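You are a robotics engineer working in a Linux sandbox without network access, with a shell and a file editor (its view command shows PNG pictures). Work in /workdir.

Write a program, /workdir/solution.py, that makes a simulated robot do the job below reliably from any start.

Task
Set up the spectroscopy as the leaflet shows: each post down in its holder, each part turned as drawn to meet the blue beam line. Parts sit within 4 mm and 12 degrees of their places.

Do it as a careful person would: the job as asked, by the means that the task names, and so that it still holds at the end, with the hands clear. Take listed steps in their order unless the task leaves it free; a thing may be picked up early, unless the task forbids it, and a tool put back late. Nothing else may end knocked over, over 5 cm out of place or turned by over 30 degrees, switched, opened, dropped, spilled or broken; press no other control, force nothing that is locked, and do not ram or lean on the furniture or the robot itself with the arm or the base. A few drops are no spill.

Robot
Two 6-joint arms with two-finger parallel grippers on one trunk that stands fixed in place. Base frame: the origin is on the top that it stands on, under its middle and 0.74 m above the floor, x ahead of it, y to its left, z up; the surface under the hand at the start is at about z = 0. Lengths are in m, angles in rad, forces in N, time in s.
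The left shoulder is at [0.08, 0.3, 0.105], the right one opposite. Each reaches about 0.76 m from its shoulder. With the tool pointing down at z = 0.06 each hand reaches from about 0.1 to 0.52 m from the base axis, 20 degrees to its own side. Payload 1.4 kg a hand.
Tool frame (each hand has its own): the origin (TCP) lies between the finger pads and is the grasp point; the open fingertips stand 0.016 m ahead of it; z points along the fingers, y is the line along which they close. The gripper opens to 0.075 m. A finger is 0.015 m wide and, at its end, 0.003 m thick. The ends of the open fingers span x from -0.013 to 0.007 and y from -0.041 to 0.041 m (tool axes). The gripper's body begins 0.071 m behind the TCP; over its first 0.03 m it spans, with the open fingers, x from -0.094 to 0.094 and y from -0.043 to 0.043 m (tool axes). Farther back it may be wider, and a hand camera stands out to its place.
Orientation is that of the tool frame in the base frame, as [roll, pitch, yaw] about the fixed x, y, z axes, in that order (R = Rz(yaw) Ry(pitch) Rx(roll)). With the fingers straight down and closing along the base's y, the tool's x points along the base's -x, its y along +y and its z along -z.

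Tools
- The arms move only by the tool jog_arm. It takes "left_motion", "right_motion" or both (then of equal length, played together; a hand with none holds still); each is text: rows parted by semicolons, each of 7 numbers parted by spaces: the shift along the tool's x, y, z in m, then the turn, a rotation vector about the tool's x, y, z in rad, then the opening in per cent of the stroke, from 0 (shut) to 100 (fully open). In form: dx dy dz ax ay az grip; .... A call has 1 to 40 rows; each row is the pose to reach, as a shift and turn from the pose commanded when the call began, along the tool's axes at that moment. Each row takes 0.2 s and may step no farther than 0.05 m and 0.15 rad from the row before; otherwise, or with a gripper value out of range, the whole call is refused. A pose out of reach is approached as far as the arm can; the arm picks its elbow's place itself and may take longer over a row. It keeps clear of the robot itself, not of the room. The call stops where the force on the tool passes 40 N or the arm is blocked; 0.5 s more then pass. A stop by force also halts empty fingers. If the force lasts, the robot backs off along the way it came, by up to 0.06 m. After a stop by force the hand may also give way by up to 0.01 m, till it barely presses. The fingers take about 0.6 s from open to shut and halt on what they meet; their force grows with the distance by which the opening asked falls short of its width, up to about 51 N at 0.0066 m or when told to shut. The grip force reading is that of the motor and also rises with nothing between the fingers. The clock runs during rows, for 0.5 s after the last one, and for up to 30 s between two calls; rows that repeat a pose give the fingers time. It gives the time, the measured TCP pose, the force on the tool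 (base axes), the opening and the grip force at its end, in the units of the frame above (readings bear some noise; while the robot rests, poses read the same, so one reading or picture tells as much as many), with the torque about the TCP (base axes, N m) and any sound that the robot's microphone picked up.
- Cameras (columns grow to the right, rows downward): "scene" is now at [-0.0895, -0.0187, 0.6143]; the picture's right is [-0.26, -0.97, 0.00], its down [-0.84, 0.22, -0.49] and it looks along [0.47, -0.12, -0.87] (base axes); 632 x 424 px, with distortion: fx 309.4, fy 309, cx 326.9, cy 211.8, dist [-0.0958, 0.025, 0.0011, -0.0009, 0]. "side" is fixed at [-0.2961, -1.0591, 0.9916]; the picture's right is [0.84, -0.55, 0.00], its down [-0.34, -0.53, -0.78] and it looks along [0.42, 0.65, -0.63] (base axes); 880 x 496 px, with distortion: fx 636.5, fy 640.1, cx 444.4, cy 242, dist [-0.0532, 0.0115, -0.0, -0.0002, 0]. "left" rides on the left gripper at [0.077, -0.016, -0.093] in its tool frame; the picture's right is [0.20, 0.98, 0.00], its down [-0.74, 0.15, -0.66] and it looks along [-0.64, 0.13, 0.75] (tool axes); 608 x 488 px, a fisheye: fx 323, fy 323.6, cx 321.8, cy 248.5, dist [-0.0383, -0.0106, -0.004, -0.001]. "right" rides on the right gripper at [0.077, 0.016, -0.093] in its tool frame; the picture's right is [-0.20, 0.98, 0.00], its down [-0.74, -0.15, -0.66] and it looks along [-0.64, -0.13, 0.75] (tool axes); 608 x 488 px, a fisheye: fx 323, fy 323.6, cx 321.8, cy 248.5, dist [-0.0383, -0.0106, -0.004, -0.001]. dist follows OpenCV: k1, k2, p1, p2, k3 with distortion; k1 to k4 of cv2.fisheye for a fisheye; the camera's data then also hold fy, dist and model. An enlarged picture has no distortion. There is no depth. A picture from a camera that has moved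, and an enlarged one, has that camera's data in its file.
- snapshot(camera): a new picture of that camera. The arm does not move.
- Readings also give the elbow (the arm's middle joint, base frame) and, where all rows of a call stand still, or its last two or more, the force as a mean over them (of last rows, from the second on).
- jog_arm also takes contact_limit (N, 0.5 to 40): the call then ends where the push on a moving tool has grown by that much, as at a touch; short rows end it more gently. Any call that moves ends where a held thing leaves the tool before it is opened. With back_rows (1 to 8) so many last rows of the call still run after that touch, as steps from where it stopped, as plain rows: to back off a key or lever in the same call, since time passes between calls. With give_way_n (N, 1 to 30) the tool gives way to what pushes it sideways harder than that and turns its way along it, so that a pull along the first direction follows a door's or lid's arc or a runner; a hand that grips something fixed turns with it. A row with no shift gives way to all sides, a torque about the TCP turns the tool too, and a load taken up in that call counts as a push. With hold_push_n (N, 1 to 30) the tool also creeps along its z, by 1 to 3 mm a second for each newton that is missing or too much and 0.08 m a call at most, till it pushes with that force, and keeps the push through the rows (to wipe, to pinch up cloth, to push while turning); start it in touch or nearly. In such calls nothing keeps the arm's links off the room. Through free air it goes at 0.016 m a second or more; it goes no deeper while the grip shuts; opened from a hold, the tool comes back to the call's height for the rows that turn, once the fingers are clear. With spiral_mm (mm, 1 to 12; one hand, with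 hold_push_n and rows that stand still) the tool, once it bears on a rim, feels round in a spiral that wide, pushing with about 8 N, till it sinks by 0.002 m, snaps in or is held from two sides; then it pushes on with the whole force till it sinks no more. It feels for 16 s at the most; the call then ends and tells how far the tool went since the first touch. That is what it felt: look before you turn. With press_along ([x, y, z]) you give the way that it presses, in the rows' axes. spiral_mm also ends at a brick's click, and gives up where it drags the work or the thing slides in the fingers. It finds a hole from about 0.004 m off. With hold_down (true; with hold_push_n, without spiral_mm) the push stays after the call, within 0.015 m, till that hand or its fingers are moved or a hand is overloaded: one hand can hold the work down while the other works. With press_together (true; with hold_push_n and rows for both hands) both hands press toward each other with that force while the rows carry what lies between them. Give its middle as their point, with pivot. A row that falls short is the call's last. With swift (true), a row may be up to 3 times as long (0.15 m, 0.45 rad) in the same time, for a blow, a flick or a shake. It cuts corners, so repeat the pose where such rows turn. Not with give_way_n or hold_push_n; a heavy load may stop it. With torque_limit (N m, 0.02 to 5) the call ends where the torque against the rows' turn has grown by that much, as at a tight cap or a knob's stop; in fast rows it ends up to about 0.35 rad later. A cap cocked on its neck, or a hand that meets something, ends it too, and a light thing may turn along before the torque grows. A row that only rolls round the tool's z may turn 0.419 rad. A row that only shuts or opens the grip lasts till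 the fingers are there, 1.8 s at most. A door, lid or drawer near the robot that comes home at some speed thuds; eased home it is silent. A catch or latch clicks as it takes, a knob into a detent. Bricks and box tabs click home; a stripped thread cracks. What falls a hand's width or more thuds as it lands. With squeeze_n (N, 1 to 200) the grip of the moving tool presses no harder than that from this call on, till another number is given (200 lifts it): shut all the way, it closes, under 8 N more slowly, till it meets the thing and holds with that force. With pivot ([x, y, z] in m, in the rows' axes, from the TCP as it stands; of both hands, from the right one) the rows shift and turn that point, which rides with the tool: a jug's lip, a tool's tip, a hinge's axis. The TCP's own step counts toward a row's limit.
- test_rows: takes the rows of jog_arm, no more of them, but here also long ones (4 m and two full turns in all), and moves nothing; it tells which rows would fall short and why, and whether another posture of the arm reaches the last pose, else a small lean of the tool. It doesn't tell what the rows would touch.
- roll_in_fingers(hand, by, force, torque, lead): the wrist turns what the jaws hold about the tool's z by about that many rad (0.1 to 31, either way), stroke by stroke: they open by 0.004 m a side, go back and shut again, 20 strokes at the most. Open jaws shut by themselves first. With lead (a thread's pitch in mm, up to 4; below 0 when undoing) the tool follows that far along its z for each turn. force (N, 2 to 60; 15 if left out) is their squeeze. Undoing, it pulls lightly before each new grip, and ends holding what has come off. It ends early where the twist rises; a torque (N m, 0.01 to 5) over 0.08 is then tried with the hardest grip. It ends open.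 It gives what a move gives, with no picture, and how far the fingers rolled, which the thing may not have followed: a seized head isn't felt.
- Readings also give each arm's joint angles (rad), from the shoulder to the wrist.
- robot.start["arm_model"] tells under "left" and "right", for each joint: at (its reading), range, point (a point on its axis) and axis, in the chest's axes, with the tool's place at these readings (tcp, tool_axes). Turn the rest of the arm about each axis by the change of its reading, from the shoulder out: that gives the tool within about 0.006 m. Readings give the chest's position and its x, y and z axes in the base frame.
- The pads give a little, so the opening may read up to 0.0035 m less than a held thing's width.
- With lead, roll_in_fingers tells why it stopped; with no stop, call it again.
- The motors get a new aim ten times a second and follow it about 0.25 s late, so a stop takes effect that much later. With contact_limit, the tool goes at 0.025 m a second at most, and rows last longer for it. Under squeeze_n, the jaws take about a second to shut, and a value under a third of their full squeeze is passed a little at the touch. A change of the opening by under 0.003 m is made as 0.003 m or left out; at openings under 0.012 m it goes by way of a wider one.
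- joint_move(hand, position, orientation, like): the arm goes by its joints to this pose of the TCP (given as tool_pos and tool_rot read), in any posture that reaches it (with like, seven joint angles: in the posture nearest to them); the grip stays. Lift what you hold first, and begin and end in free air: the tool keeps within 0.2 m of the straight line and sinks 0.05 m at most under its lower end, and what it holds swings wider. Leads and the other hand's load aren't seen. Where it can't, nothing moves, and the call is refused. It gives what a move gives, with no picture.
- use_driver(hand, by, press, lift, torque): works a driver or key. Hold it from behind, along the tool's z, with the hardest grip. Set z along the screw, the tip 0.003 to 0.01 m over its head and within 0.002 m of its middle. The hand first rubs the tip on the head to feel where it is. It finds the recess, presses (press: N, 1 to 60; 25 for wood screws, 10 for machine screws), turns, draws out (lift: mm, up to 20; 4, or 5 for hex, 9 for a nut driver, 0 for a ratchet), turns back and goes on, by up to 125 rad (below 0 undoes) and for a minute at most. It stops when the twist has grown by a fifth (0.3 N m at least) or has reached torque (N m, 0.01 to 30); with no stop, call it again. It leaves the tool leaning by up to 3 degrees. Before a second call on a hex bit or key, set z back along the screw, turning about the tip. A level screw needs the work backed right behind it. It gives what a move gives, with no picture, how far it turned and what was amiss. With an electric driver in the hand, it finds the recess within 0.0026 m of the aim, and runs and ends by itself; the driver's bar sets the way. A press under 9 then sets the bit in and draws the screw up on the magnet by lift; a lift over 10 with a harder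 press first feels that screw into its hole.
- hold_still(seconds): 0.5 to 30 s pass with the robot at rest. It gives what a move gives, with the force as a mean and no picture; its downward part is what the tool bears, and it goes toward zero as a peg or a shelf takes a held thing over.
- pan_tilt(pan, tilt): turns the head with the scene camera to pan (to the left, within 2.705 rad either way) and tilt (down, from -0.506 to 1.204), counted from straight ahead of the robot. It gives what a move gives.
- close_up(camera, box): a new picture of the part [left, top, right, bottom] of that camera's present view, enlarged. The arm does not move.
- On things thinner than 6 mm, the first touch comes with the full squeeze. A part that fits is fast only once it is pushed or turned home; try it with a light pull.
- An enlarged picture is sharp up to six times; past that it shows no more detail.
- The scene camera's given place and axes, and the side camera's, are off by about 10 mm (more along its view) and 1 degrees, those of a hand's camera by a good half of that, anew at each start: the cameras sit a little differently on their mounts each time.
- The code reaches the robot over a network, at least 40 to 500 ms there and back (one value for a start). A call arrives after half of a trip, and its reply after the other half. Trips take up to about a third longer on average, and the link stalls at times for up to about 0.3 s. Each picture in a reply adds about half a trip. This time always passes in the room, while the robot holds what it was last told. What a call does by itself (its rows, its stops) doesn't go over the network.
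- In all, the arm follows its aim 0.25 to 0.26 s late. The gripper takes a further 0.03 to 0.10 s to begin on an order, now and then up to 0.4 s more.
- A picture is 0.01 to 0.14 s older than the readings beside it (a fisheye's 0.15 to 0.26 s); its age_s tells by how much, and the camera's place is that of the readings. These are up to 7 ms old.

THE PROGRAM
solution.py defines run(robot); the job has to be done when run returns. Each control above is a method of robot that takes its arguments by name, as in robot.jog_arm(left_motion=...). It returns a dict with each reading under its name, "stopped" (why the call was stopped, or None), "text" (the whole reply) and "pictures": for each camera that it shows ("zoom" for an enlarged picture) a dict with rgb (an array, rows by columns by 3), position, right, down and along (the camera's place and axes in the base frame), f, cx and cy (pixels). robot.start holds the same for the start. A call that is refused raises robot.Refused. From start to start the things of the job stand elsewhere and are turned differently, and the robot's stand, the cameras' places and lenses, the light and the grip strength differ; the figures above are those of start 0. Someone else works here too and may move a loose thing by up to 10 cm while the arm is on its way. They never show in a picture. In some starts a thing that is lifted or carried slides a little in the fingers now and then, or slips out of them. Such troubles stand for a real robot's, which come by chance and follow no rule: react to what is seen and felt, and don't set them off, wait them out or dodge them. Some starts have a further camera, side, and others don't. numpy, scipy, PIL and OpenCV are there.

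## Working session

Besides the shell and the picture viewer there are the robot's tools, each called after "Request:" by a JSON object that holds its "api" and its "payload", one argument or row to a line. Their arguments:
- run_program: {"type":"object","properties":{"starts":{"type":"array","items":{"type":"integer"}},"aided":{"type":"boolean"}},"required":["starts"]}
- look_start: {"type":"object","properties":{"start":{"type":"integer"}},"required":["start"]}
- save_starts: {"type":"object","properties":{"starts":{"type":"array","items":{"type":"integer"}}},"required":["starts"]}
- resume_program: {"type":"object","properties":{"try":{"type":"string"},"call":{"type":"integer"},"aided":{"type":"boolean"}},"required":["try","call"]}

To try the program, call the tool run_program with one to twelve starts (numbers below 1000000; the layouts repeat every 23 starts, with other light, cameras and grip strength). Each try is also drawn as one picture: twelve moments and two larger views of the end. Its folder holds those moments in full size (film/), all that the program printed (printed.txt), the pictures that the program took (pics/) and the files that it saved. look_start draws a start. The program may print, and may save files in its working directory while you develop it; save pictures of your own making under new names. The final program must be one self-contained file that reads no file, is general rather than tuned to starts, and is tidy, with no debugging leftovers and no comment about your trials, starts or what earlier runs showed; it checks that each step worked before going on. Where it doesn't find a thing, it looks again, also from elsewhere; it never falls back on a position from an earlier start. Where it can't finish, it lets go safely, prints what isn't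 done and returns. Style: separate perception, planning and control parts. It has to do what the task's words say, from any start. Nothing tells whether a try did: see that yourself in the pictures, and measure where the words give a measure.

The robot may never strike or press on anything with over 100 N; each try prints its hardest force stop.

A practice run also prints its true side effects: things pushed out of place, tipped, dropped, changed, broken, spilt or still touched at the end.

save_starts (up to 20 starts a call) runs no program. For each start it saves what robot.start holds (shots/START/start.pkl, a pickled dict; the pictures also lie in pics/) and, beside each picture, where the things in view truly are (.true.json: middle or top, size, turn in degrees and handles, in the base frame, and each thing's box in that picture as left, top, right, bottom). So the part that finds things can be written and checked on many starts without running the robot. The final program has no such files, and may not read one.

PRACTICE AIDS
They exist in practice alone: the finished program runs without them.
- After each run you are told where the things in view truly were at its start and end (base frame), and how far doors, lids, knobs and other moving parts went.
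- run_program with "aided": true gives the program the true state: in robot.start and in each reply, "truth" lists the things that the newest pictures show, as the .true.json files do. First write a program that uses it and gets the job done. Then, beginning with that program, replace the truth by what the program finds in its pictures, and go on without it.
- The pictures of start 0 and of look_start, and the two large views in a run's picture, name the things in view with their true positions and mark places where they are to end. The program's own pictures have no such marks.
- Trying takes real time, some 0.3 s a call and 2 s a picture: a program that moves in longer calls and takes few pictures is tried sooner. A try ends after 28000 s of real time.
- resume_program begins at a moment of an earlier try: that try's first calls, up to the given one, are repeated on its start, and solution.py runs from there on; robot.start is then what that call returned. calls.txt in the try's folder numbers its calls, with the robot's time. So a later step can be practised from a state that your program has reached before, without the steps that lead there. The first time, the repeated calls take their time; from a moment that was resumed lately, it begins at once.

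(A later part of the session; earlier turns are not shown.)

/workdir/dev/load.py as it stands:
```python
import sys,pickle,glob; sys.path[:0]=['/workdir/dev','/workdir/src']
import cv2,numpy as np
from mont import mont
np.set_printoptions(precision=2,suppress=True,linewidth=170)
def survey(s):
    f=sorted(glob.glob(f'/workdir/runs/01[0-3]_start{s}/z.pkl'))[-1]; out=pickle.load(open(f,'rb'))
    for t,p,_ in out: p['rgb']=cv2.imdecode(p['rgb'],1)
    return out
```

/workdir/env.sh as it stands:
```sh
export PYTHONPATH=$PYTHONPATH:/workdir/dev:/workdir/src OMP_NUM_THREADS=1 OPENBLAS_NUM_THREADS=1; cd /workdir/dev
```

Request:
{"api": "run_program", "payload": {
  "starts": [69,70,71,73,75,76,77,91]
}}

```text
start 69: the program ran to its end; ended at 1585 s after 944 calls; force stops 0; side effects: none; picture: runs/022_start69/film.png
truly, at the start (base frame, m): spectroscopy breadboard middle [0.283, -0.108, 0.028], turned 12.0 degrees; cell cradle middle [0.566, 0.136, 0.036], turned -91.0 degrees; red mirror middle [0.455, 0.279, 0.022], turned 169.0 degrees; cube table middle [0.213, 0.138, 0.035], turned 149.0 degrees; red mirror middle [0.361, -0.296, 0.022], turned -50.0 degrees; green detector middle [0.578, -0.434, 0.053], turned -3.0 degrees; blue collimator middle [0.329, 0.29, 0.046], turned -154.0 degrees; gold waveplate middle [0.081, 0.176, 0.048], turned -23.0 degrees; black iris middle [0.137, -0.319, 0.051], turned -92.0 degrees; red mirror middle [0.153, -0.457, 0.022], turned 133.0 degrees; polarising cube middle [0.292, -0.527, 0.01], turned -100.0 degrees; vapour cell middle [0.356, -0.624, 0.013], turned -130.0 degrees; heater jacket middle [0.479, -0.548, 0.016], turned 121.0 degrees; optics stand middle [0.375, 0.135, 0.013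], turned -90.0 degrees; cell rest middle [0.29, -0.425, 0.007], turned -90.0 degrees; optics stand middle [0.408, -0.417, 0.013], turned -90.0 degrees
truly, at the end (base frame, m): spectroscopy breadboard middle [0.283, -0.108, 0.028], turned 12.0 degrees; cell cradle middle [0.227, -0.046, 0.061], turned 13.0 degrees; red mirror middle [0.424, -0.173, 0.074], turned -123.0 degrees; cube table middle [0.31, -0.029, 0.061], turned 103.0 degrees; red mirror middle [0.138, -0.064, 0.074], turned 102.0 degrees; green detector middle [0.323, -0.097, 0.078], turned -168.0 degrees; blue collimator middle [0.181, -0.203, 0.072], turned 101.0 degrees; gold waveplate middle [0.26, -0.186, 0.074], turned -78.0 degrees; black iris middle [0.335, -0.171, 0.076], turned -79.0 degrees; red mirror middle [0.386, 0.007, 0.074], turned -33.0 degrees; polarising cube middle [0.31, -0.029, 0.101], turned 13.0 degrees; vapour cell middle [0.228, -0.046, 0.101], turned 13.0 degrees; heater jacket middle [0.228, -0.047, 0.103], turned -167.0 degrees
the cradle slipped out of the fingers
the mirror is not where it was
the hand was stopped on its way to the iris
the arm would come too near the robot at the iris
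the arm would come too near the robot at the iris
the arm would come too near the robot at the iris
All parts are set up.

start 70: the program ran to its end; ended at 1818 s after 899 calls; force stops 0; side effects: none; picture: runs/022_start70/film.png
truly, at the start (base frame, m): spectroscopy breadboard middle [0.303, 0.034, 0.028], turned 177.0 degrees; cell cradle middle [0.158, 0.448, 0.036], turned -17.0 degrees; red mirror middle [0.35, 0.203, 0.022], turned 142.0 degrees; cube table middle [0.536, 0.419, 0.035], turned 62.0 degrees; red mirror middle [0.449, -0.363, 0.022], turned -18.0 degrees; green detector middle [0.252, -0.123, 0.053], turned -144.0 degrees; blue collimator middle [0.208, 0.35, 0.046], turned 20.0 degrees; gold waveplate middle [0.558, 0.323, 0.048], turned -81.0 degrees; black iris middle [0.28, -0.295, 0.051], turned 28.0 degrees; red mirror middle [0.562, -0.204, 0.022], turned 152.0 degrees; polarising cube middle [0.156, -0.284, 0.01], turned 45.0 degrees; vapour cell middle [0.128, -0.198, 0.013], turned 163.0 degrees; heater jacket middle [0.347, -0.377, 0.016], turned -122.0 degrees; optics stand middle [0.375, 0.335, 0.013], turned -90.0 degrees; optics stand middle [0.423, -0.203, 0.013], turned -89.0 degrees; cell rest middle [0.29, -0.225, 0.007], turned -90.0 degrees
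truly, at the end (base frame, m): spectroscopy breadboard middle [0.303, 0.034, 0.028], turned 177.0 degrees; cell cradle middle [0.341, -0.04, 0.061], turned -3.0 degrees; red mirror middle [0.174, -0.051, 0.074], turned 131.0 degrees; cube table middle [0.257, -0.035, 0.061], turned 87.0 degrees; red mirror middle [0.432, -0.045, 0.074], turned -93.0 degrees; green detector middle [0.261, 0.034, 0.078], turned -3.0 degrees; blue collimator middle [0.426, 0.1, 0.072], turned -93.0 degrees; gold waveplate middle [0.345, 0.104, 0.074], turned -93.0 degrees; black iris middle [0.269, 0.108, 0.076], turned 87.0 degrees; red mirror middle [0.183, 0.133, 0.074], turned 42.0 degrees; polarising cube middle [0.257, -0.035, 0.101], turned 177.0 degrees; vapour cell middle [0.341, -0.04, 0.101], turned 178.0 degrees; heater jacket middle [0.341, -0.04, 0.103], turned -2.0 degrees; optics stand middle [0.375, 0.335, 0.013], turned -90.0 degrees
the cube did not go in
the cube did not go in
the arm would come too near the robot at the cell
the arm would come too near the robot at the cell
the arm would come too near the robot at the cell
All parts are set up.

start 71: the program ran to its end; ended at 1803 s after 1044 calls; force stops 0; side effects: none; picture: runs/022_start71/film.png
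truly, at the start (base frame, m): spectroscopy breadboard middle [0.249, 0.017, 0.028], turned -13.0 degrees; cell cradle middle [0.388, 0.346, 0.036], turned -170.0 degrees; red mirror middle [0.277, 0.239, 0.041], turned 149.0 degrees; cube table middle [0.557, 0.27, 0.035], turned 131.0 degrees; red mirror middle [0.347, -0.137, 0.023], turned -58.0 degrees; green detector middle [0.265, -0.385, 0.053], turned 117.0 degrees; blue collimator middle [0.466, 0.121, 0.046], turned 153.0 degrees; gold waveplate middle [0.313, 0.416, 0.048], turned 58.0 degrees; black iris middle [0.521, -0.265, 0.051], turned 54.0 degrees; red mirror middle [0.534, -0.429, 0.022], turned 112.0 degrees; polarising cube middle [0.454, -0.099, 0.01], turned -177.0 degrees; vapour cell middle [0.18, -0.248, 0.013], turned 54.0 degrees; heater jacket middle [0.534, -0.325, 0.016], turned 15.0 degrees; optics stand middle [0.383, 0.267, 0.013], turned -82.0 degrees; optics stand middle [0.408, -0.267, 0.013], turned -90.0 degrees; cell rest middle [0.29, -0.275, 0.007], turned -90.0 degrees
truly, at the end (base frame, m): spectroscopy breadboard middle [0.249, 0.017, 0.028], turned -13.0 degrees; cell cradle middle [0.225, 0.097, 0.061], turned 169.0 degrees; red mirror middle [0.136, 0.118, 0.074], turned 77.0 degrees; cube table middle [0.306, 0.078, 0.061], turned -105.0 degrees; red mirror middle [0.391, 0.079, 0.074], turned -58.0 degrees; green detector middle [0.291, 0.01, 0.078], turned 167.0 degrees; blue collimator middle [0.117, -0.026, 0.072], turned 77.0 degrees; gold waveplate middle [0.196, -0.044, 0.074], turned -103.0 degrees; black iris middle [0.27, -0.061, 0.076], turned 77.0 degrees; red mirror middle [0.35, -0.1, 0.074], turned -147.0 degrees; polarising cube middle [0.306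, 0.078, 0.103], turned 165.0 degrees; vapour cell middle [0.235, 0.089, 0.105], turned 164.0 degrees; heater jacket middle [0.534, -0.325, 0.016], turned 15.0 degrees; cell rest middle [0.29, -0.275, 0.007], turned -90.0 degrees
the cube table did not go in
the cube table is not where it was
the cell did not go in
the cell is not where it was
Not done: cell, jacket

start 73: the program ran to its end; ended at 1673 s after 792 calls; force stops 0; side effects: none; picture: runs/022_start73/film.png
truly, at the start (base frame, m): spectroscopy breadboard middle [0.333, 0.228, 0.028], turned -95.0 degrees; cell cradle middle [0.489, 0.568, 0.036], turned 151.0 degrees; red mirror middle [0.113, 0.521, 0.022], turned -49.0 degrees; cube table middle [0.382, 0.451, 0.035], turned -167.0 degrees; red mirror middle [0.365, 0.024, 0.053], turned 99.0 degrees; green detector middle [0.39, -0.142, 0.053], turned -121.0 degrees; blue collimator middle [0.183, 0.451, 0.046], turned -137.0 degrees; gold waveplate middle [0.291, 0.652, 0.048], turned 9.0 degrees; black iris middle [0.485, 0.187, 0.051], turned -90.0 degrees; red mirror middle [0.131, -0.027, 0.022], turned -119.0 degrees; polarising cube middle [0.167, 0.116, 0.01], turned 15.0 degrees; vapour cell middle [0.527, -0.028, 0.013], turned 72.0 degrees; heater jacket middle [0.425, -0.241, 0.016], turned -96.0 degrees; spectroscopy leaflet middle [0.62, 0.262, 0.133], turned -91.0 degrees; optics stand middle [0.375, 0.535, 0.013], turned -90.0 degrees; optics stand middle [0.407, -0.017, 0.013], turned -90.0 degrees
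truly, at the end (base frame, m): spectroscopy breadboard middle [0.333, 0.228, 0.028], turned -95.0 degrees; cell cradle middle [0.409, 0.263, 0.061], turned -97.0 degrees; red mirror middle [0.413, 0.094, 0.074], turned -141.0 degrees; cube table middle [0.401, 0.179, 0.061], turned 80.0 degrees; red mirror middle [0.417, 0.354, 0.074], turned -5.0 degrees; green detector middle [0.331, 0.186, 0.078], turned 84.0 degrees; blue collimator middle [0.273, 0.353, 0.072], turned -6.0 degrees; gold waveplate middle [0.265, 0.273, 0.074], turned -5.0 degrees; black iris middle [0.258, 0.197, 0.076], turned -5.0 degrees; red mirror middle [0.229, 0.112, 0.074], turned 130.0 degrees; polarising cube middle [0.4, 0.18, 0.101], turned 80.0 degrees; vapour cell middle [0.41, 0.263, 0.102], turned 83.0 degrees; heater jacket middle [0.409, 0.263, 0.103], turned 83.0 degrees; spectroscopy leaflet middle [0.621, 0.264, 0.133], turned -91.0 degrees; optics stand middle [0.375, 0.535, 0.013], turned -90.0 degrees
the arm would come too near the robot at the mirror
the cube did not go in
the cube did not go in
the cube did not go in
All parts are set up.

start 75: the program ran to its end; ended at 1335 s after 789 calls; force stops 0; side effects: none; picture: runs/022_start75/film.png
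truly, at the start (base frame, m): spectroscopy breadboard middle [0.33, -0.14, 0.028], turned -90.0 degrees; cell cradle middle [0.593, 0.15, 0.036], turned -42.0 degrees; red mirror middle [0.099, 0.141, 0.022], turned 173.0 degrees; cube table middle [0.385, 0.058, 0.035], turned 25.0 degrees; red mirror middle [0.169, -0.389, 0.022], turned -16.0 degrees; green detector middle [0.48, -0.534, 0.053], turned -89.0 degrees; blue collimator middle [0.263, 0.264, 0.046], turned -90.0 degrees; gold waveplate middle [0.134, -0.126, 0.048], turned 162.0 degrees; black iris middle [0.277, -0.341, 0.051], turned -148.0 degrees; red mirror middle [0.262, -0.549, 0.022], turned -71.0 degrees; polarising cube middle [0.439, -0.319, 0.01], turned -130.0 degrees; vapour cell middle [0.607, -0.431, 0.013], turned 10.0 degrees; heater jacket middle [0.422, -0.576, 0.016], turned -75.0 degrees; optics stand middle [0.375, 0.135, 0.013], turned -90.0 degrees; cell rest middle [0.29, -0.425, 0.007], turned -90.0 degrees; optics stand middle [0.408, -0.417, 0.013], turned -90.0 degrees
truly, at the end (base frame, m): spectroscopy breadboard middle [0.33, -0.14, 0.028], turned -90.0 degrees; cell cradle middle [0.402, -0.098, 0.061], turned -87.0 degrees; red mirror middle [0.402, -0.007, 0.074], turned 1.0 degrees; cube table middle [0.402, -0.182, 0.061], turned -2.0 degrees; red mirror middle [0.238, -0.265, 0.074], turned 135.0 degrees; green detector middle [0.333, -0.182, 0.078], turned 90.0 degrees; blue collimator middle [0.258, -0.021, 0.072], turned 0.0 degrees; gold waveplate middle [0.258, -0.102, 0.074], turned -180.0 degrees; black iris middle [0.258, -0.178, 0.076], turned -180.0 degrees; red mirror middle [0.422, -0.265, 0.074], turned -134.0 degrees; polarising cube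 middle [0.402, -0.182, 0.101], turned -92.0 degrees; vapour cell middle [0.403, -0.098, 0.101], turned 93.0 degrees; heater jacket middle [0.403, -0.098, 0.103], turned 93.0 degrees; cell rest middle [0.284, -0.421, 0.007], turned -92.0 degrees; optics stand middle [0.408, -0.417, 0.013], turned -90.0 degrees
the arm would come too near the robot at the mirror
the breadboard is not seen where it was
the mirror slipped out of the fingers
All parts are set up.

start 76: the program ran to its end; ended at 1515 s after 876 calls; force stops 0; side effects: none; picture: runs/022_start76/film.png
truly, at the start (base frame, m): spectroscopy breadboard middle [0.33, 0.26, 0.028], turned -90.0 degrees; cell cradle middle [0.6, 0.596, 0.036], turned -63.0 degrees; red mirror middle [0.408, 0.645, 0.022], turned -94.0 degrees; cube table middle [0.138, 0.642, 0.035], turned -2.0 degrees; red mirror middle [0.293, -0.159, 0.022], turned 32.0 degrees; green detector middle [0.413, 0.055, 0.053], turned 38.0 degrees; blue collimator middle [0.396, 0.444, 0.046], turned -179.0 degrees; gold waveplate middle [0.141, 0.431, 0.048], turned 132.0 degrees; black iris middle [0.287, 0.046, 0.051], turned 103.0 degrees; red mirror middle [0.56, -0.038, 0.022], turned 21.0 degrees; polarising cube middle [0.472, 0.203, 0.01], turned 97.0 degrees; vapour cell middle [0.075, 0.154, 0.013], turned 16.0 degrees; heater jacket middle [0.402, -0.14, 0.016], turned 116.0 degrees; spectroscopy leaflet middle [0.616, 0.303, 0.133], turned -94.0 degrees; optics stand middle [0.375, 0.535, 0.013], turned -90.0 degrees; optics stand middle [0.401, -0.017, 0.013], turned -86.0 degrees
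truly, at the end (base frame, m): spectroscopy breadboard middle [0.33, 0.26, 0.028], turned -90.0 degrees; cell cradle middle [0.402, 0.302, 0.061], turned 91.0 degrees; red mirror middle [0.238, 0.135, 0.074], turned 136.0 degrees; cube table middle [0.402, 0.218, 0.061], turned -89.0 degrees; red mirror middle [0.402, 0.393, 0.074], turned 0.0 degrees; green detector middle [0.333, 0.218, 0.078], turned 89.0 degrees; blue collimator middle [0.258, 0.379, 0.072], turned 0.0 degrees; gold waveplate middle [0.258, 0.298, 0.074], turned 1.0 degrees; black iris middle [0.258, 0.222, 0.076], turned -180.0 degrees; red mirror middle [0.422, 0.135, 0.074], turned -135.0 degrees; polarising cube middle [0.402, 0.218, 0.101], turned 91.0 degrees; vapour cell middle [0.402, 0.302, 0.101], turned -89.0 degrees; heater jacket middle [0.402, 0.303, 0.103], turned -89.0 degrees
All parts are set up.

start 77: the program ran to its end; ended at 1340 s after 743 calls; force stops 0; side effects: none; picture: runs/022_start77/film.png
truly, at the start (base frame, m): spectroscopy breadboard middle [0.266, 0.057, 0.028], turned 178.0 degrees; cell cradle middle [0.559, 0.289, 0.036], turned -6.0 degrees; red mirror middle [0.291, 0.383, 0.022], turned 32.0 degrees; cube table middle [0.216, 0.231, 0.035], turned 146.0 degrees; red mirror middle [0.394, -0.321, 0.049], turned -130.0 degrees; green detector middle [0.212, -0.257, 0.053], turned 33.0 degrees; blue collimator middle [0.594, 0.35, 0.046], turned -88.0 degrees; gold waveplate middle [0.143, 0.237, 0.048], turned 46.0 degrees; black iris middle [0.391, -0.435, 0.051], turned -74.0 degrees; red mirror middle [0.532, -0.308, 0.026], turned 76.0 degrees; polarising cube middle [0.313, -0.1, 0.01], turned -11.0 degrees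; vapour cell middle [0.247, -0.144, 0.013], turned 78.0 degrees; heater jacket middle [0.246, -0.473, 0.016], turned 96.0 degrees; optics stand middle [0.375, 0.285, 0.013], turned -90.0 degrees; optics stand middle [0.405, -0.248, 0.013], turned -90.0 degrees; cell rest middle [0.29, -0.275, 0.007], turned -90.0 degrees
truly, at the end (base frame, m): spectroscopy breadboard middle [0.266, 0.057, 0.028], turned 178.0 degrees; cell cradle middle [0.305, -0.017, 0.061], turned 3.0 degrees; red mirror middle [0.137, -0.03, 0.074], turned 130.0 degrees; cube table middle [0.221, -0.014, 0.061], turned -90.0 degrees; red mirror middle [0.396, -0.02, 0.074], turned -92.0 degrees; green detector middle [0.224, 0.056, 0.078], turned -2.0 degrees; blue collimator middle [0.388, 0.124, 0.072], turned -92.0 degrees; gold waveplate middle [0.307, 0.127, 0.074], turned -93.0 degrees; black iris middle [0.231, 0.13, 0.076], turned 88.0 degrees; red mirror middle [0.145, 0.154, 0.074], turned 43.0 degrees; polarising cube middle [0.221, -0.013, 0.101], turned 0.0 degrees; vapour cell middle [0.305, -0.016, 0.101], turned 3.0 degrees; heater jacket middle [0.305, -0.017, 0.103], turned -177.0 degrees; optics stand middle [0.375, 0.285, 0.013], turned -90.0 degrees; cell rest middle [0.29, -0.275, 0.007], turned -90.0 degrees
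the cell did not go in
All parts are set up.

start 91: the program ran to its end; ended at 1586 s after 919 calls; force stops 0; side effects: none; picture: runs/022_start91/film.png
truly, at the start (base frame, m): spectroscopy breadboard middle [0.257, 0.019, 0.028], turned 1.0 degrees; cell cradle middle [0.304, 0.379, 0.036], turned 44.0 degrees; red mirror middle [0.167, 0.221, 0.022], turned 149.0 degrees; cube table middle [0.37, 0.19, 0.039], turned -90.0 degrees; red mirror middle [0.571, -0.39, 0.022], turned 111.0 degrees; green detector middle [0.147, -0.227, 0.053], turned -15.0 degrees; blue collimator middle [0.398, 0.389, 0.046], turned 174.0 degrees; gold waveplate middle [0.386, 0.334, 0.048], turned -26.0 degrees; black iris middle [0.101, -0.174, 0.051], turned -102.0 degrees; red mirror middle [0.41, -0.167, 0.022], turned -173.0 degrees; polarising cube middle [0.543, -0.311, 0.01], turned -104.0 degrees; vapour cell middle [0.234, -0.41, 0.013], turned 175.0 degrees; heater jacket middle [0.363, -0.436, 0.016], turned -22.0 degrees; optics stand middle [0.375, 0.235, 0.013], turned -90.0 degrees; cell rest middle [0.29, -0.325, 0.007], turned -90.0 degrees; optics stand middle [0.408, -0.317, 0.013], turned -90.0 degrees
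truly, at the end (base frame, m): spectroscopy breadboard middle [0.257, 0.019, 0.028], turned 1.0 degrees; cell cradle middle [0.214, 0.091, 0.061], turned 1.0 degrees; red mirror middle [0.38, 0.112, 0.074], turned -45.0 degrees; cube table middle [0.298, 0.092, 0.061], turned -90.0 degrees; red mirror middle [0.383, -0.072, 0.074], turned -134.0 degrees; green detector middle [0.299, 0.022, 0.078], turned -180.0 degrees; blue collimator middle [0.138, -0.054, 0.072], turned 90.0 degrees; gold waveplate middle [0.219, -0.053, 0.074], turned -89.0 degrees; black iris middle [0.295, -0.053, 0.076], turned -89.0 degrees; red mirror middle [0.123, 0.09, 0.074], turned 91.0 degrees; polarising cube middle [0.298, 0.091, 0.101], turned -180.0 degrees; vapour cell middle [0.206, 0.091, 0.106], turned 1.0 degrees; heater jacket middle [0.363, -0.436, 0.016], turned -22.0 degrees; cell rest middle [0.29, -0.325, 0.007], turned -90.0 degrees; optics stand middle [0.408, -0.317, 0.013], turned -90.0 degrees; optics stand middle [0.375, 0.235, 0.013], turned -90.0 degrees
the breadboard is not seen where it was
the cell is not where it was
the cube lies differently than planned for
Not done: cell, jacket
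```

```bash
cd /workdir; ls runs/022_start71 | grep -v "^v[0-9]" | head -20; tail -1 runs/022_start*/log.txt | grep RSS; cat > dev/lg.sh <<'EOF'
#!/bin/bash
# lg.sh run from-pattern lines : log without moves
grep -v " mv \|cand\|calshot\|dots\|registered\|holders" /workdir/runs/$1/log.txt | grep -A ${3:-30} -m1 "$2" | cut -c1-${W:-150}
EOF
chmod +x dev/lg.sh; dev/lg.sh 022_start91 "PLAN cell" 40
```

```text
calls.txt
film
film.png
log.txt
moves.pkl
pics
printed.txt
solution.py
standpoints.pkl
start.pkl
world0.pkl
world140.pkl
world45.pkl
[ 967  839] PLAN cell 4.3 R w25/41/41 lean 15/15 goal
[ 975  850]   update cell 0.42 sight 0.99 [-1.3  0.1  1.9] [-0.   0.1  0.2] at [ 231.2 -411.7   14.5] v081_cell
[ 978  852]   update cell 0.42 sight 0.99 [ 0.  -0.  -0.4] [0.  0.2 0. ] at [ 231.2 -411.7   14.1] v082_cell
[ 984  861]  closed cell width 24.8 of 25.0 [-0.2  0.2 -0.6] [-0.   0.1 -0. ]
[ 988  864]   inhand 0.45 0.45 [ 0.1  0.5 -0.7] [-0.  -0.2  0. ] v083_held
[1001  875]   inhand 0.34 0.34 [ 0.7 -0.5 -1. ] [ 0.2  0.5 -0.4] v084_held
[1001  875]   update cradle 0.42 sight 0.41 [-0.1 -0.1 -2.6] [-0.  -0.4 -0. ] at [213.4  89.9  61.2] v085_cradle
[1006  878]   inhand 0.34 0.34 [-0.8  0.1  0.8] [-0.1 -0.6  0.2] v086_held
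[1006  878]   update cradle 0.38 sight 0.42 [0.  0.1 0. ] [ 0.  -0.1  0.1] at [213.4  90.   61.2] v087_cradle
[1016  887]  down to 2.0 [0.8 0.4 5.7] [ 0.2 -0.1  0.3] F [-1.1  1.2  0. ]
[1020  890]  down to -2.5 [-0.4  1.5  5. ] [ 0.9 -0.3  0.6] F [-0.4  1.1  2.5]
[1024  892]  down to -5.5 [0.1 1.  3.7] [ 0.9 -0.3  0.5] F [-0.1 -0.2  0.9]
[1027  894]  down to -8.5 [0.1 1.  3.7] [ 1.2 -0.5  0.4] F [-0.7  3.1  5.2]
[1032  899]   update cell 0.40 sight 0.99 [0.5 0.1 3.5] [0.1 0.3 1.4] at [213.5  90.1 102.9] v088_cell
[1033  899] PLAN cell 4.5 L w25/41/41 lean 0/0 goal
[1043  912]   update cell 0.39 sight 1.00 [ 0.2 -0.1  1.2] [-0.4 -0.6 -0.6] at [213.8  90.  104.1] v089_cell
[1045  914]   update cell 0.40 sight 1.00 [-0.3 -0.   0.4] [-1.1 -0.  -0.2] at [213.5  90.  104.5] v090_cell
[1053  923]  closed cell width 25.0 of 25.0 [-0.7  0.6 -1. ] [0.  0.1 0. ]
[1059  926]   inhand 0.41 0.41 [-1.2 -0.3  0.1] [ 0.   0.1 -0.5] v091_held
[1065  928]   inhand 0.42 0.42 [-0. -0.  0.] [-0.  -0.1  0. ] v092_held
[1065  928]   update cradle 0.13 sight 0.53 [ 0.  -0.1 -0.1] [-0.   0.5 -0.5] at [213.5  89.8  61.1] v093_cradle
[1072  932]   inhand 0.15 0.34 [ 3.   0.3 -5.2] [ -0.  -15.5  -0.2] v094_held
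[1072  932]   update cradle 0.02 sight 0.12 [-0.  -0.3 -0.1] [ 0.   0.6 -3.1] at [213.4  89.7  61.2] v095_cradle
[1096  943]  down to 2.0 [-0.   0.6 10. ] [-0.6 -0.4 -0.1] F [-2.9 -0.3 -0.9]
[1100  946]   inhand 0.41 0.43 [-5.4  0.4  4. ] [-0.3 -2.   0.9] v096_held
[1100  946]   update cradle 0.56 sight 0.52 [0.8 0.5 0. ] [-0.   0.3 -0.7] at [214.3  90.5  61.3] v097_cradle
[1110  954]  down to 2.0 [-4.6 -0.8  5.7] [-0.3  0.4  0. ] F [ 1.4 -1.6  2.3]
[1115  956]  down to -2.5 [-6.8 -0.3  4. ] [-0.7  0.6  0.3] F [ 0.5 -1.4  2.3]
[1119  958]  down to -5.5 [-7.3 -1.2  3.3] [-0.9  0.4  0.1] F [ 1.4 -0.1  4.7]
[1123  960]  down to -8.5 [-6.7 -1.2  3. ] [-1.2  0.5  0.2] F [ 1.9 -2.   7.4]
[1129  965]   update cell 0.21 sight 0.94 [-1.7 -0.5  4.3] [-0.1  5.9  0.6] at [212.4  90.  103.7] v098_cell
[1129  965] PRINT the cell is not where it was
[1355 1210] world 3 1 [('cell', 1)]
[1355 1210]      cube table [297.3  90.6  60.6] [0. 0. 1.] -1
[1355 1210]      detector [298.3  21.6  79.4] [ 0. -0.  1.] -1
[1355 1210]      waveplate [390.2 336.2  46.4] [0. 0. 1.] 154
[1355 1210]      collimator [401.3 389.1  45.6] [-0. -0.  1.] -7
[1355 1210]      jacket [ 363.3 -439.7   14.2] [0. 0. 1.] 158
[1355 1210]      iris [  99.2 -173.3   50.3] [ 0. -0.  1.] 77
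[1355 1210]      cube [294.6  91.  102.9] [0. 0. 1.] -1
[1355 1210]      mirror [378.4 108.9  74.2] [-0. -0.  1.] 136tail: option used in invalid context -- 1
```

```bash
cd /workdir; dev/lg.sh 022_start71 "PLAN cell" 50
```

```text
[1439 1217] PLAN cell 8.5 L w25/41/41 lean 30/29 goal
[1447 1228]   update cell 0.27 sight 1.00 [ 2.5  1.5 -1.9] [0.3 0.  0. ] at [ 180.6 -252.7   13. ] v125_cell
[1451 1232]   update cell 0.29 sight 1.00 [0.5 0.8 0.5] [ 0.2 -0.   0. ] at [ 181.  -251.9   13.5] v126_cell
[1460 1246]  closed cell width 24.7 of 25.0 [-2.   0.5  1. ] [ 0.2  0.1 -0.4]
[1465 1249]   inhand 0.28 0.35 [5.7 0.1 7.6] [-1.6 18.1 -1.5] v127_held
[1474 1256]   inhand 0.31 0.31 [-0.2  0.2 -0.1] [-0.2 -0.  -0.2] v128_held
[1474 1256]   update cradle 0.09 sight 0.15 [-0.4  0.  -3.5] [ 0.3  0.4 -1.3] at [226.4  90.7  60.4] v129_cradle
[1478 1259]   inhand 0.47 0.51 [-1.2 -0.6 -0.1] [-0.4  1.4 -0.4] v130_held
[1478 1259]   update cradle 0.00 sight 0.00 [ 0.  -0.2 -2.8] [ 0.  -0.1 -0. ] at [226.8  90.6  61.2] v131_cradle
[1487 1267]  down to 2.0 [ 2.3 -1.8  7.6] [-0.6 -0.9  0.2] F [-1.  -0.2  0.6]
[1492 1269]   inhand 0.00 0.23 [-5.7  0.3 -5.7] [ -0.1 -14.3  -0.2] v132_held
[1492 1269]   update cradle 0.00 sight 0.00 [ 0.  -0.2 -2.8] [ 0.  -0.1 -0. ] at [226.8  90.6  61.2] v133_cradle
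[1503 1276]  down to 2.0 [-0.3 -3.6  9.6] [-1.2 -0.8 -0.1] F [0.4 0.3 2.6]
[1507 1278]   inhand 0.19 0.35 [4.4 0.2 7.4] [-0.4 14.4 -0.3] v134_held
[1507 1278]   update cradle 0.00 sight 0.00 [ 0.  -0.2 -2.8] [ 0.  -0.1 -0. ] at [226.8  90.6  61.2] v135_cradle
[1517 1288]  down to 2.0 [ 5.4 -2.6  7.6] [-0.9 -0.7  0.4] F [0.2 0.1 2.4]
[1520 1290] PRINT the cell did not go in
[1532 1296] boards [(0.0001240994794141875, 0.00020564091207067567), (0.00014270902298452022, 2.685658566746492e-05)]
[1533 1296] PLAN cell 9.3 L w25/0/41 lean 35/49 goal
[1540 1306]   inhand 0.30 0.39 [ 1.4  0.8 -0.9] [ 0.2 -2.4  0.2] v136_held
[1540 1306]   update cradle 0.00 sight 0.00 [ 0.  -0.2 -2.8] [ 0.  -0.1 -0. ] at [226.8  90.6  61.2] v137_cradle
[1544 1310]   inhand 0.55 0.55 [ 0.   0.3 -0.3] [ 0.  -0.3  0. ] v138_held
[1544 1310]   update cradle 0.00 sight 0.00 [ 0.  -0.2 -2.8] [ 0.  -0.1 -0. ] at [226.8  90.6  61.2] v139_cradle
[1555 1319]  down to 2.0 [ 2.1 -1.5  6. ] [-0.4 -0.7  0.2] F [ 0.3 -0.3  2.3]
[1558 1321]  down to -2.5 [ 5.1 -2.7  6.4] [-1.3 -1.6  0.6] F [-1.4  0.2  3.4]
[1562 1323]  down to -5.5 [ 6.9 -3.9  6.3] [-1.5 -2.1  0.7] F [-0.2  0.3  3.4]
[1565 1325]  down to -8.5 [ 7.9 -6.5  6.4] [-2.4 -2.5  0.8] F [ 0.6 -0.2  5.5]
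[1570 1331]   update cell 0.11 sight 0.21 [ 0.1  0.5 -0. ] [0.1 0.4 0.9] at [226.9  91.3  99.4] v140_cell
[1570 1331] PRINT the cell is not where it was
[1763 1551] world 3 1 [('cell', 1)]
[1763 1551]      detector [291.9   3.7  79.2] [ 0. -0.  1.] -14
[1763 1551]      waveplate [321.7 410.7  45.7] [-0. -0.  1.] 57
[1763 1551]      collimator [469.5 110.6  45.2] [-0.  0.  1.] -28
[1763 1551]      jacket [ 532.4 -337.5   16.5] [-0. -0.  1.] 14
[1763 1551]      iris [ 520.4 -276.7   50.1] [0. 0. 1.] 52
[1763 1551]      cube [305.7  71.7 101.7] [ 0.1 -0.   1. ] -16
[1763 1551]      mirror [140.7 111.9  76.1] [ 0. -0.  1.] -105
[1763 1551]      mirror [391.2  68.8  75.1] [-0. -0.  1.] 121
[1763 1551]      mirror [ 348.6 -105.9   76.1] [-0. -0.  1.] 31
[1763 1551]      cradle [226.8  90.7  63.9] [-0. -0.  1.] -14
[1763 1551]      cube table [308.3  70.8  60.7] [0. 0. 1.] 163
[1763 1551] PLAN cell inf 
[1763 1551] PLAN cell inf 
[1763 1551] PLAN cell inf 
[1763 1551] PLAN cell inf 
[1763 1551] PLAN iris 3.7 R w10/26/26 lean 30/30 goal
[1782 1585]   update iris 0.64 sight 0.99 [-0.1 -0.3  1.1] [-0.3 -0.4  0.3] at [ 520.3 -277.    51.3] v141_iris
[1784 1588]   update iris 0.67 sight 0.99 [-0.  0.  0.] [-0.2  0.   0.3] at [ 520.3 -277.    51.3] v142_iris
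[1788 1593]  closed iris width 9.4 of 10.0 [ 0.   0.7 -1.3] [0.1 0.1 0.2]
[1791 1597]   inhand 0.72 0.72 [-0.3 -0.4  0.2] [ 0.1 -0.3 -0. ] v143_held
[1798 1602]   inhand 0.62 0.62 [ 0.3  0.3 -0.4] [-0.3  0.2 -0.2] v144_held
```

```bash
cd /workdir; . ./env.sh; cat vw.py; PAD=1.6 python vw.py 022_start71 126 127 128 130 132 134 138 140
```

```text
"""python vw.py run n1 n2 ...: crops of saved hand views with the fitted edges"""
from load import *
from goals import *
def loadv(run,n):
    f=glob.glob(f'/workdir/runs/{run}*/v{n:03d}_*.pkl') if not str(run).endswith('.pkl') else [run]
    d,things,extra=pickle.load(open(f[0],'rb')); v=View.__new__(View); v.__dict__.update(d); v.rgb=cv2.imdecode(d['rgb'],1)
    v.open,v.openings=np.full(v.rgb.shape[:2],255,np.uint8),0; return v,things,extra
def loadw(run):
    d=pickle.load(open(sorted(glob.glob(f'/workdir/runs/{run}*/world*.pkl'),key=lambda f:int(f.split('world')[-1][:-4]))[0],'rb')); W=World([np.array([.06,.3,0]),np.array([.06,-.3,0])]); W.put_board(d['board'])
    W.stands=[Thing(STANDS[k],p) for k,p in d['stands']]; W.leaflet=[Thing(LEAFLET,p) for p in d['leaflet']]; W.parts=[Thing(KINDS[k].shape,p,KINDS[k]) for k,p in d['parts']]; W.trodden=[p.centre[:2] for p in W.parts]; W.models=d['models']; return W
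def crop(v,things,size=420,pad=1.25,extra=(),gain=1.0,text=''):
    sh,w=things[0]; px=v.project(apply(w,sh.corners)); m=(px.min(0)+px.max(0))/2; h=np.ptp(px,axis=0).max()/2*pad; s=size/(2*h)
    A=np.array([[s,0,-s*(m[0]-h)],[0,s,-s*(m[1]-h)]]); im=cv2.warpAffine(v.rgb[...,::-1],A,(size,size),flags=cv2.INTER_CUBIC); im=np.clip(255*(im/255.)**(1/gain),0,255).astype(np.uint8)
    for k,(sh,w) in enumerate(list(things)+list(extra)):
        n,_=sh.seen_edges(apply(inverse(w),v.pose[:3,3]))
        for p in v.project(apply(w,sh.edge[n]))@A[:,:2].T+A[:,2]: cv2.circle(im,tuple(np.clip(p*8,-1e5,1e5).round().astype(int).tolist()),7,[(0,255,0),(255,255,0),(255,0,255)][min(k,2)],-1,cv2.LINE_AA,3)
    cv2.putText(im,text,(4,16),0,.5,(0,255,255),1); return im
if __name__=='__main__':
    import os
    ims=[]
    for n in map(int,sys.argv[2:]):
        v,t,e=loadv(sys.argv[1],n); ims.append(crop(v,[(KINDS[k].shape,w) for k,w in t],pad=float(os.environ.get('PAD',1.3)),gain=float(os.environ.get('GAIN',1.3)),text=str(n)))
    mont(ims,'/workdir/pics/a.png',min(3,len(ims)))
```

View /workdir/pics/a.png

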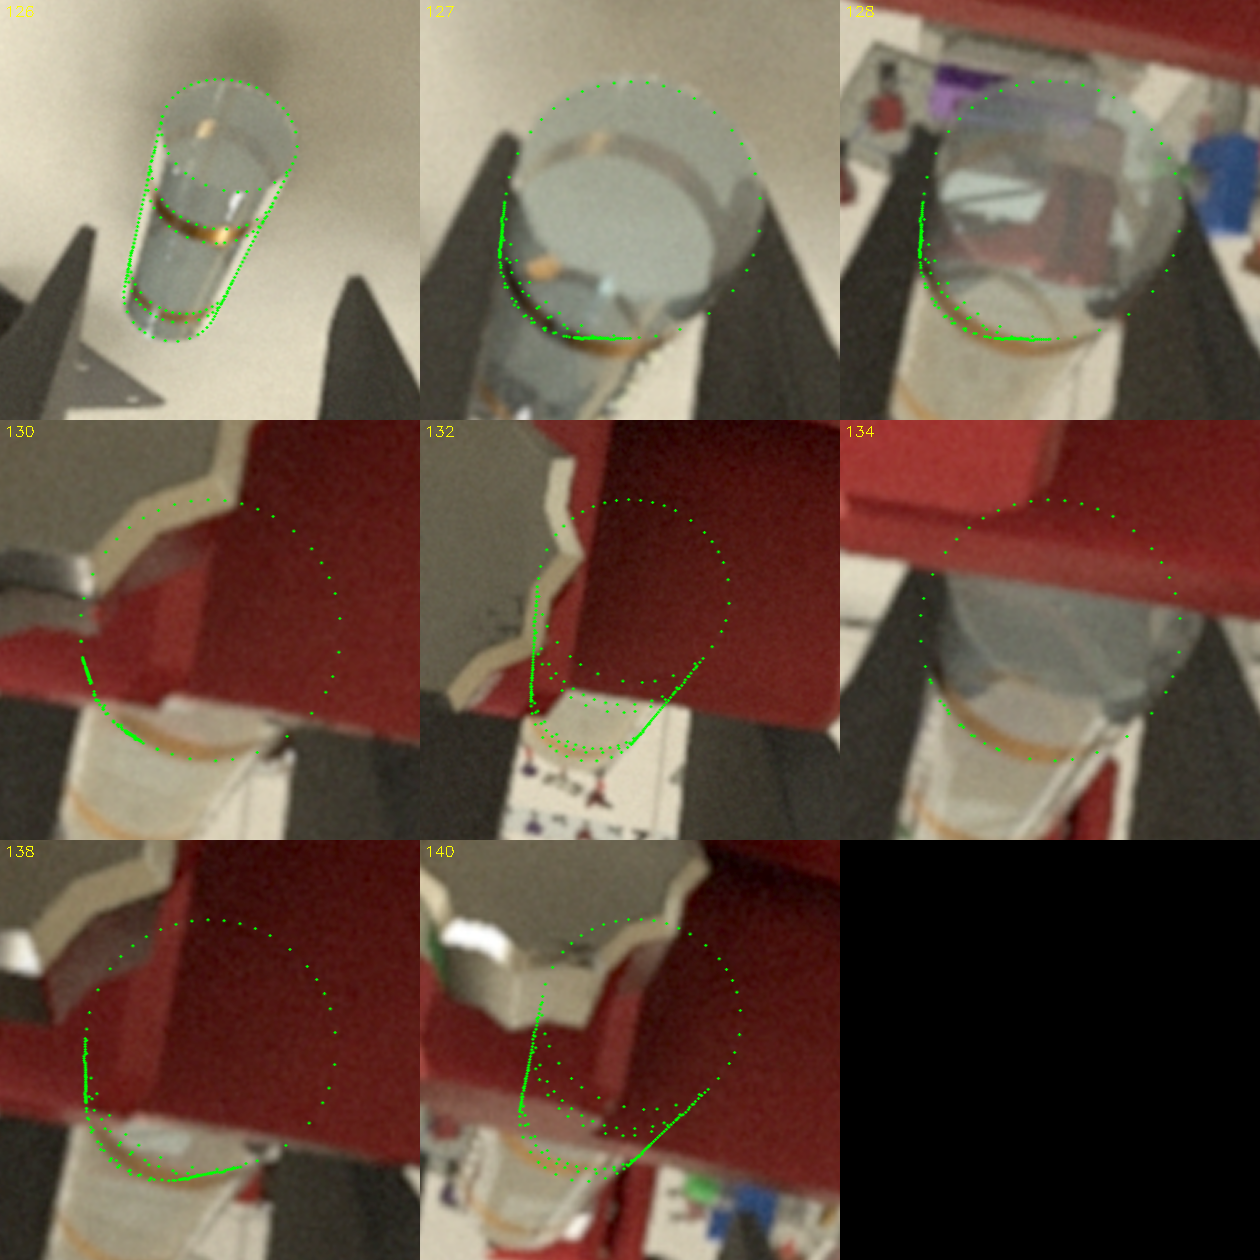

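```bash
cd /workdir; . ./env.sh; sed -n 8,108p ../src/fit.py; cat > sl.py <<'EOF'
import re,sys,glob,numpy as np
for f in sorted(sum((glob.glob('/workdir/runs/%s*/log.txt'%r) for r in sys.argv[1:]),[])):
    kind=None
    for l in open(f):
        if ' closed ' in l: kind=l.split('closed ')[1].split(' width')[0]; n=0
        if 'inhand' in l:
            n+=1; v=[float(x) for x in re.findall(r'-?\d+\.\d*',l.split('inhand')[1])]
            if np.linalg.norm(v[2:5])>3 or np.linalg.norm(v[5:8])>3 or v[1]<.2: print(f[14:-8],kind,n,l.split('inhand')[1].strip())
EOF
python sl.py 022
```

```text
def hidden(view, points, blockers):
    """Which points lie outside the picture or behind one of the blockers (things, or rows of balls)."""
    eye = view.pose[:3, 3]
    result = ~view.inside(view.project(points))
    rays, depth = unit(points - eye), np.linalg.norm(points - eye, axis=1)
    for blocker in blockers:
        is_thing = isinstance(blocker, Thing)
        balls = np.r_[blocker.centre, blocker.shape.radius + MM][None] if is_thing else blocker
        along = np.clip(rays @ (balls[:, :3] - eye).T, 0, depth[:, None])
        distance = ((balls[:, :3] - eye) ** 2).sum(1) - 2 * along * (rays @ (balls[:, :3] - eye).T) + along ** 2
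        behind = (distance < balls[:, 3] ** 2).any(1) & ~result
        if is_thing and behind.any():
            back = inverse(blocker.pose)
            behind[behind] = blocker.shape.hides(apply(back, points[behind]), apply(back, eye), blocker.halo)
        result |= behind
    return result


class EdgeMatches:
    """For each edge point of a shape in sight, the picture's edges along its normal."""

    def __init__(self, view, shape, where, reach, blockers):
        numbers, contour = shape.seen_edges(apply(inverse(where), view.pose[:3, 3]))
        points = apply(where, shape.edge[numbers])
        pixels = view.project(points)
        tangent = view.project(points + MM * shape.edge_along[numbers] @ where[:3, :3].T) - pixels
        length = np.minimum(np.linalg.norm(tangent, axis=1) / (MM * view.scale(points)), 1)
        weight = length * np.where(contour, 1.0, 0.6 * shape.edge_sharp[numbers])
        keep = (length > 0.2) & ~hidden(view, points, blockers)
        self.in_sight = weight[keep].sum() / (weight.sum() + 1e-9)
        self.points, self.pixels, self.weight = shape.edge[numbers[keep]], pixels[keep], weight[keep]
        self.normal = unit(tangent[keep])[:, ::-1] * (1, -1)
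        _, tensor, floor = layers(view)
        steps = np.arange(-np.ceil(reach) - 1, np.ceil(reach) + 1.1)
        spots = self.pixels[:, None] + steps[:, None] * self.normal[:, None]
        profile = across(sample(tensor, spots), self.normal[:, :1], self.normal[:, 1:])
        before, here, after = profile[:, :-2], profile[:, 1:-1], profile[:, 2:]
        peak = np.maximum(np.where((here > before) & (here >= after), here, 0) - floor, 0)
        bend = np.maximum(2 * here - before - after, 1e-9)
        self.offset = steps[1:-1] + np.clip(0.5 * (after - before) / bend, -0.5, 0.5)
        self.clear, self.strong = peak / (peak + floor), peak / (peak + 0.08)

    def share_met(self, spread):
        """The share of the edges that are met beyond chance, all directions counting about alike."""
        met = [(self.clear * np.exp(-0.5 * (self.offset / spread - at) ** 2)).max(1, initial=0)
               for at in (0, -5, -3.5, 3.5, 5)]
        angles = np.arctan2(self.normal[:, 1], self.normal[:, 0])
        weights = self.weight * np.cos(angles - np.arange(6)[:, None] * np.pi / 6) ** 10
        counts = weights.sum(1) / (weights.sum() + 1e-9)
        chance = 0.6 * np.mean(met[1:], axis=0) @ weights.T / (weights.sum(1) + 1e-9)
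        shares = np.maximum(weights @ met[0] / (weights.sum(1) + 1e-9) - chance, 0) / (1 - chance)
        return float(np.average((shares + 0.02) ** 0.3, weights=counts ** 0.25 + 1e-9) ** (1 / 0.3))


def pose_error(where, reference, middle):
    """Shift of a shape's middle and its turn, from a reference pose, in the world's axes."""
    return np.r_[apply(where, middle) - apply(reference, middle), turn_vector(where[:3, :3] @ reference[:3, :3].T)]


def belief(reference, shifts, turns, axes=np.eye(3)):
    """A pose that is expected, with its information matrix from the spreads along and about the axes."""
    frame = np.kron(np.eye(2), axes)
    return reference, frame @ np.diag(np.r_[shifts * np.ones(3), turns * np.ones(3)] ** -2.0) @ frame.T


def fit_pose(view, shape, where, beliefs, blockers, reach=4 * MM):
    """Moves a shape till its edges lie on the picture's. Gives the pose and its information matrix."""
    first = max(reach * view.scale(apply(where, shape.middle)), 2.5)
    for pixel_reach in np.r_[np.geomspace(first, 2, 2 + int(np.log(first / 2) / 0.45)), 2]:
        matches = EdgeMatches(view, shape, where, pixel_reach, blockers)
        spread = pixel_reach / 2.5
        for _ in range(3):
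            centre, points = apply(where, shape.middle), apply(where, matches.points)
            pixels = view.project(points + 1e-4 * np.r_[[np.zeros(3)], np.eye(3)][:, None])
            slope = (((pixels[1:] - pixels[0]) * matches.normal).sum(2) / 1e-4).T
            slope = np.c_[slope, np.cross(points - centre, slope)]
            miss = matches.offset - ((pixels[0] - matches.pixels) * matches.normal).sum(1, keepdims=True)
            vote = (matches.clear * (0.15 + matches.strong) * np.exp(-0.5 * (miss / spread) ** 2)) ** 2
            total = vote.sum(1) + 1e-12
            weight = 0.5 * matches.weight * np.sqrt(total) / (np.sqrt(total) + 0.15) / (1 + spread ** 2)
            information = slope.T @ (slope * weight[:, None])
            pull = slope.T @ (weight * (vote * miss).sum(1) / total)
            for reference, strength in beliefs:
                information = information + strength
                pull = pull - strength @ pose_error(where, reference, shape.middle)
            step = np.linalg.solve(information + np.diag([3e3] * 3 + [5] * 3), pull)
            where = shifted(turned_about(where, centre, turn(step[3:])), step[:3])
    return where, information


def likeness(view, shape, where, blockers):
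    """How well the picture bears a pose out, from 0 to 1, and the share of the shape that is in sight."""
    spread = np.clip(0.5 * MM * view.scale(apply(where, shape.middle)), 0.8, 2.0)
    matches = EdgeMatches(view, shape, where, 6 * spread, blockers)
    numbers, slant = shape.seen_skin(apply(inverse(where), view.pose[:3, 3]))
    points = apply(where, shape.skin[numbers])
    weight = slant * PAINT_WEIGHTS[shape.skin_paint[numbers]] * ~hidden(view, points, blockers)
    fits = view.paints(sample(layers(view)[0], view.project(points))[None])
    fits = fits[shape.skin_paint[numbers], 0, np.arange(len(numbers))]
    paint = float(fits @ weight / (weight.sum() + 1e-9))
    return matches.share_met(spread) * paint * ramp(matches.in_sight, 0.05, 0.3), matches.in_sight
022_start69 mirror 1 0.41 0.41 [-1.5  0.1 -2.7] [-0.1  0.3 -0.3] v043_held
022_start69 collimator 2 0.45 0.55 [ 4.5 -0.2  2.3] [ 0.3  5.5 -0.8] v139_held
022_start69 iris 1 0.48 0.57 [-2.3 -0.8 -2.2] [ 0.1 -5.   0.1] v153_held
022_start70 cube table 2 0.24 0.62 [2.  0.6 3.3] [-1.1  0.6  0.2] v024_held
022_start71 cube table 2 0.35 0.41 [3.9 0.4 7.1] [ 0.9 17.7 -0.6] v016_held
022_start71 cube table 29 0.30 0.34 [ 4.2 -0.2  0. ] [ 0.  11.9  0.1] v043_held
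022_start71 cube 2 0.46 0.61 [-4.   0.6  4.2] [ 0.3 -5.5  0.1] v120_held
022_start71 cube 3 0.47 0.55 [ 2.2 -0.1 -1.4] [-0.2  6.2  0.2] v122_held
022_start71 cell 1 0.28 0.35 [5.7 0.1 7.6] [-1.6 18.1 -1.5] v127_held
022_start71 cell 4 0.00 0.23 [-5.7  0.3 -5.7] [ -0.1 -14.3  -0.2] v132_held
022_start71 cell 5 0.19 0.35 [4.4 0.2 7.4] [-0.4 14.4 -0.3] v134_held
022_start73 jacket 2 0.79 0.79 [0.4 0.2 3.3] [ 0.  -0.5 -0.3] v140_held
022_start75 detector 2 0.11 0.45 [ 1.4 -0.2  7. ] [ 0.6 -2.1 -0.2] v073_held
022_start75 cube 3 0.41 0.44 [2.3 0.1 1.4] [ 0.7 15.2 -0.6] v081_held
022_start75 cell 1 0.34 0.34 [2.7 0.  2.9] [-0.1  0.4 -0.2] v090_held
022_start75 collimator 2 0.37 0.44 [3.5 0.2 2.2] [-0.   5.5 -0.1] v115_held
022_start75 jacket 2 0.26 0.60 [ 1.  -0.1  3.8] [-0.2 -0.9 -0. ] v121_held
022_start77 cube 3 0.52 0.55 [ 1.7  0.2 -3.1] [-0.4 -1.8  0.9] v056_held
022_start91 mirror 1 0.11 0.11 [-1.1 -0.6 -0.4] [ 0.1  0.9 -0.4] v040_held
022_start91 mirror 2 0.31 0.36 [-1.1  0.1 -2.6] [ 0.4  3.3 -0.7] v041_held
022_start91 cube 2 0.52 0.57 [ 0.2  0.3 -1.9] [-0.  -7.7  0.3] v068_held
022_start91 cell 3 0.15 0.34 [ 3.   0.3 -5.2] [ -0.  -15.5  -0.2] v094_held
022_start91 cell 4 0.41 0.43 [-5.4  0.4  4. ] [-0.3 -2.   0.9] v096_held
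022_start91 cube 1 0.28 0.33 [2.4 0.  9.1] [-0.8 38.6 -0.9] v122_held
022_start91 cube 2 0.15 0.36 [-3.2  0.1 -8.6] [ -0.  -36.6   0.7] v123_held
```

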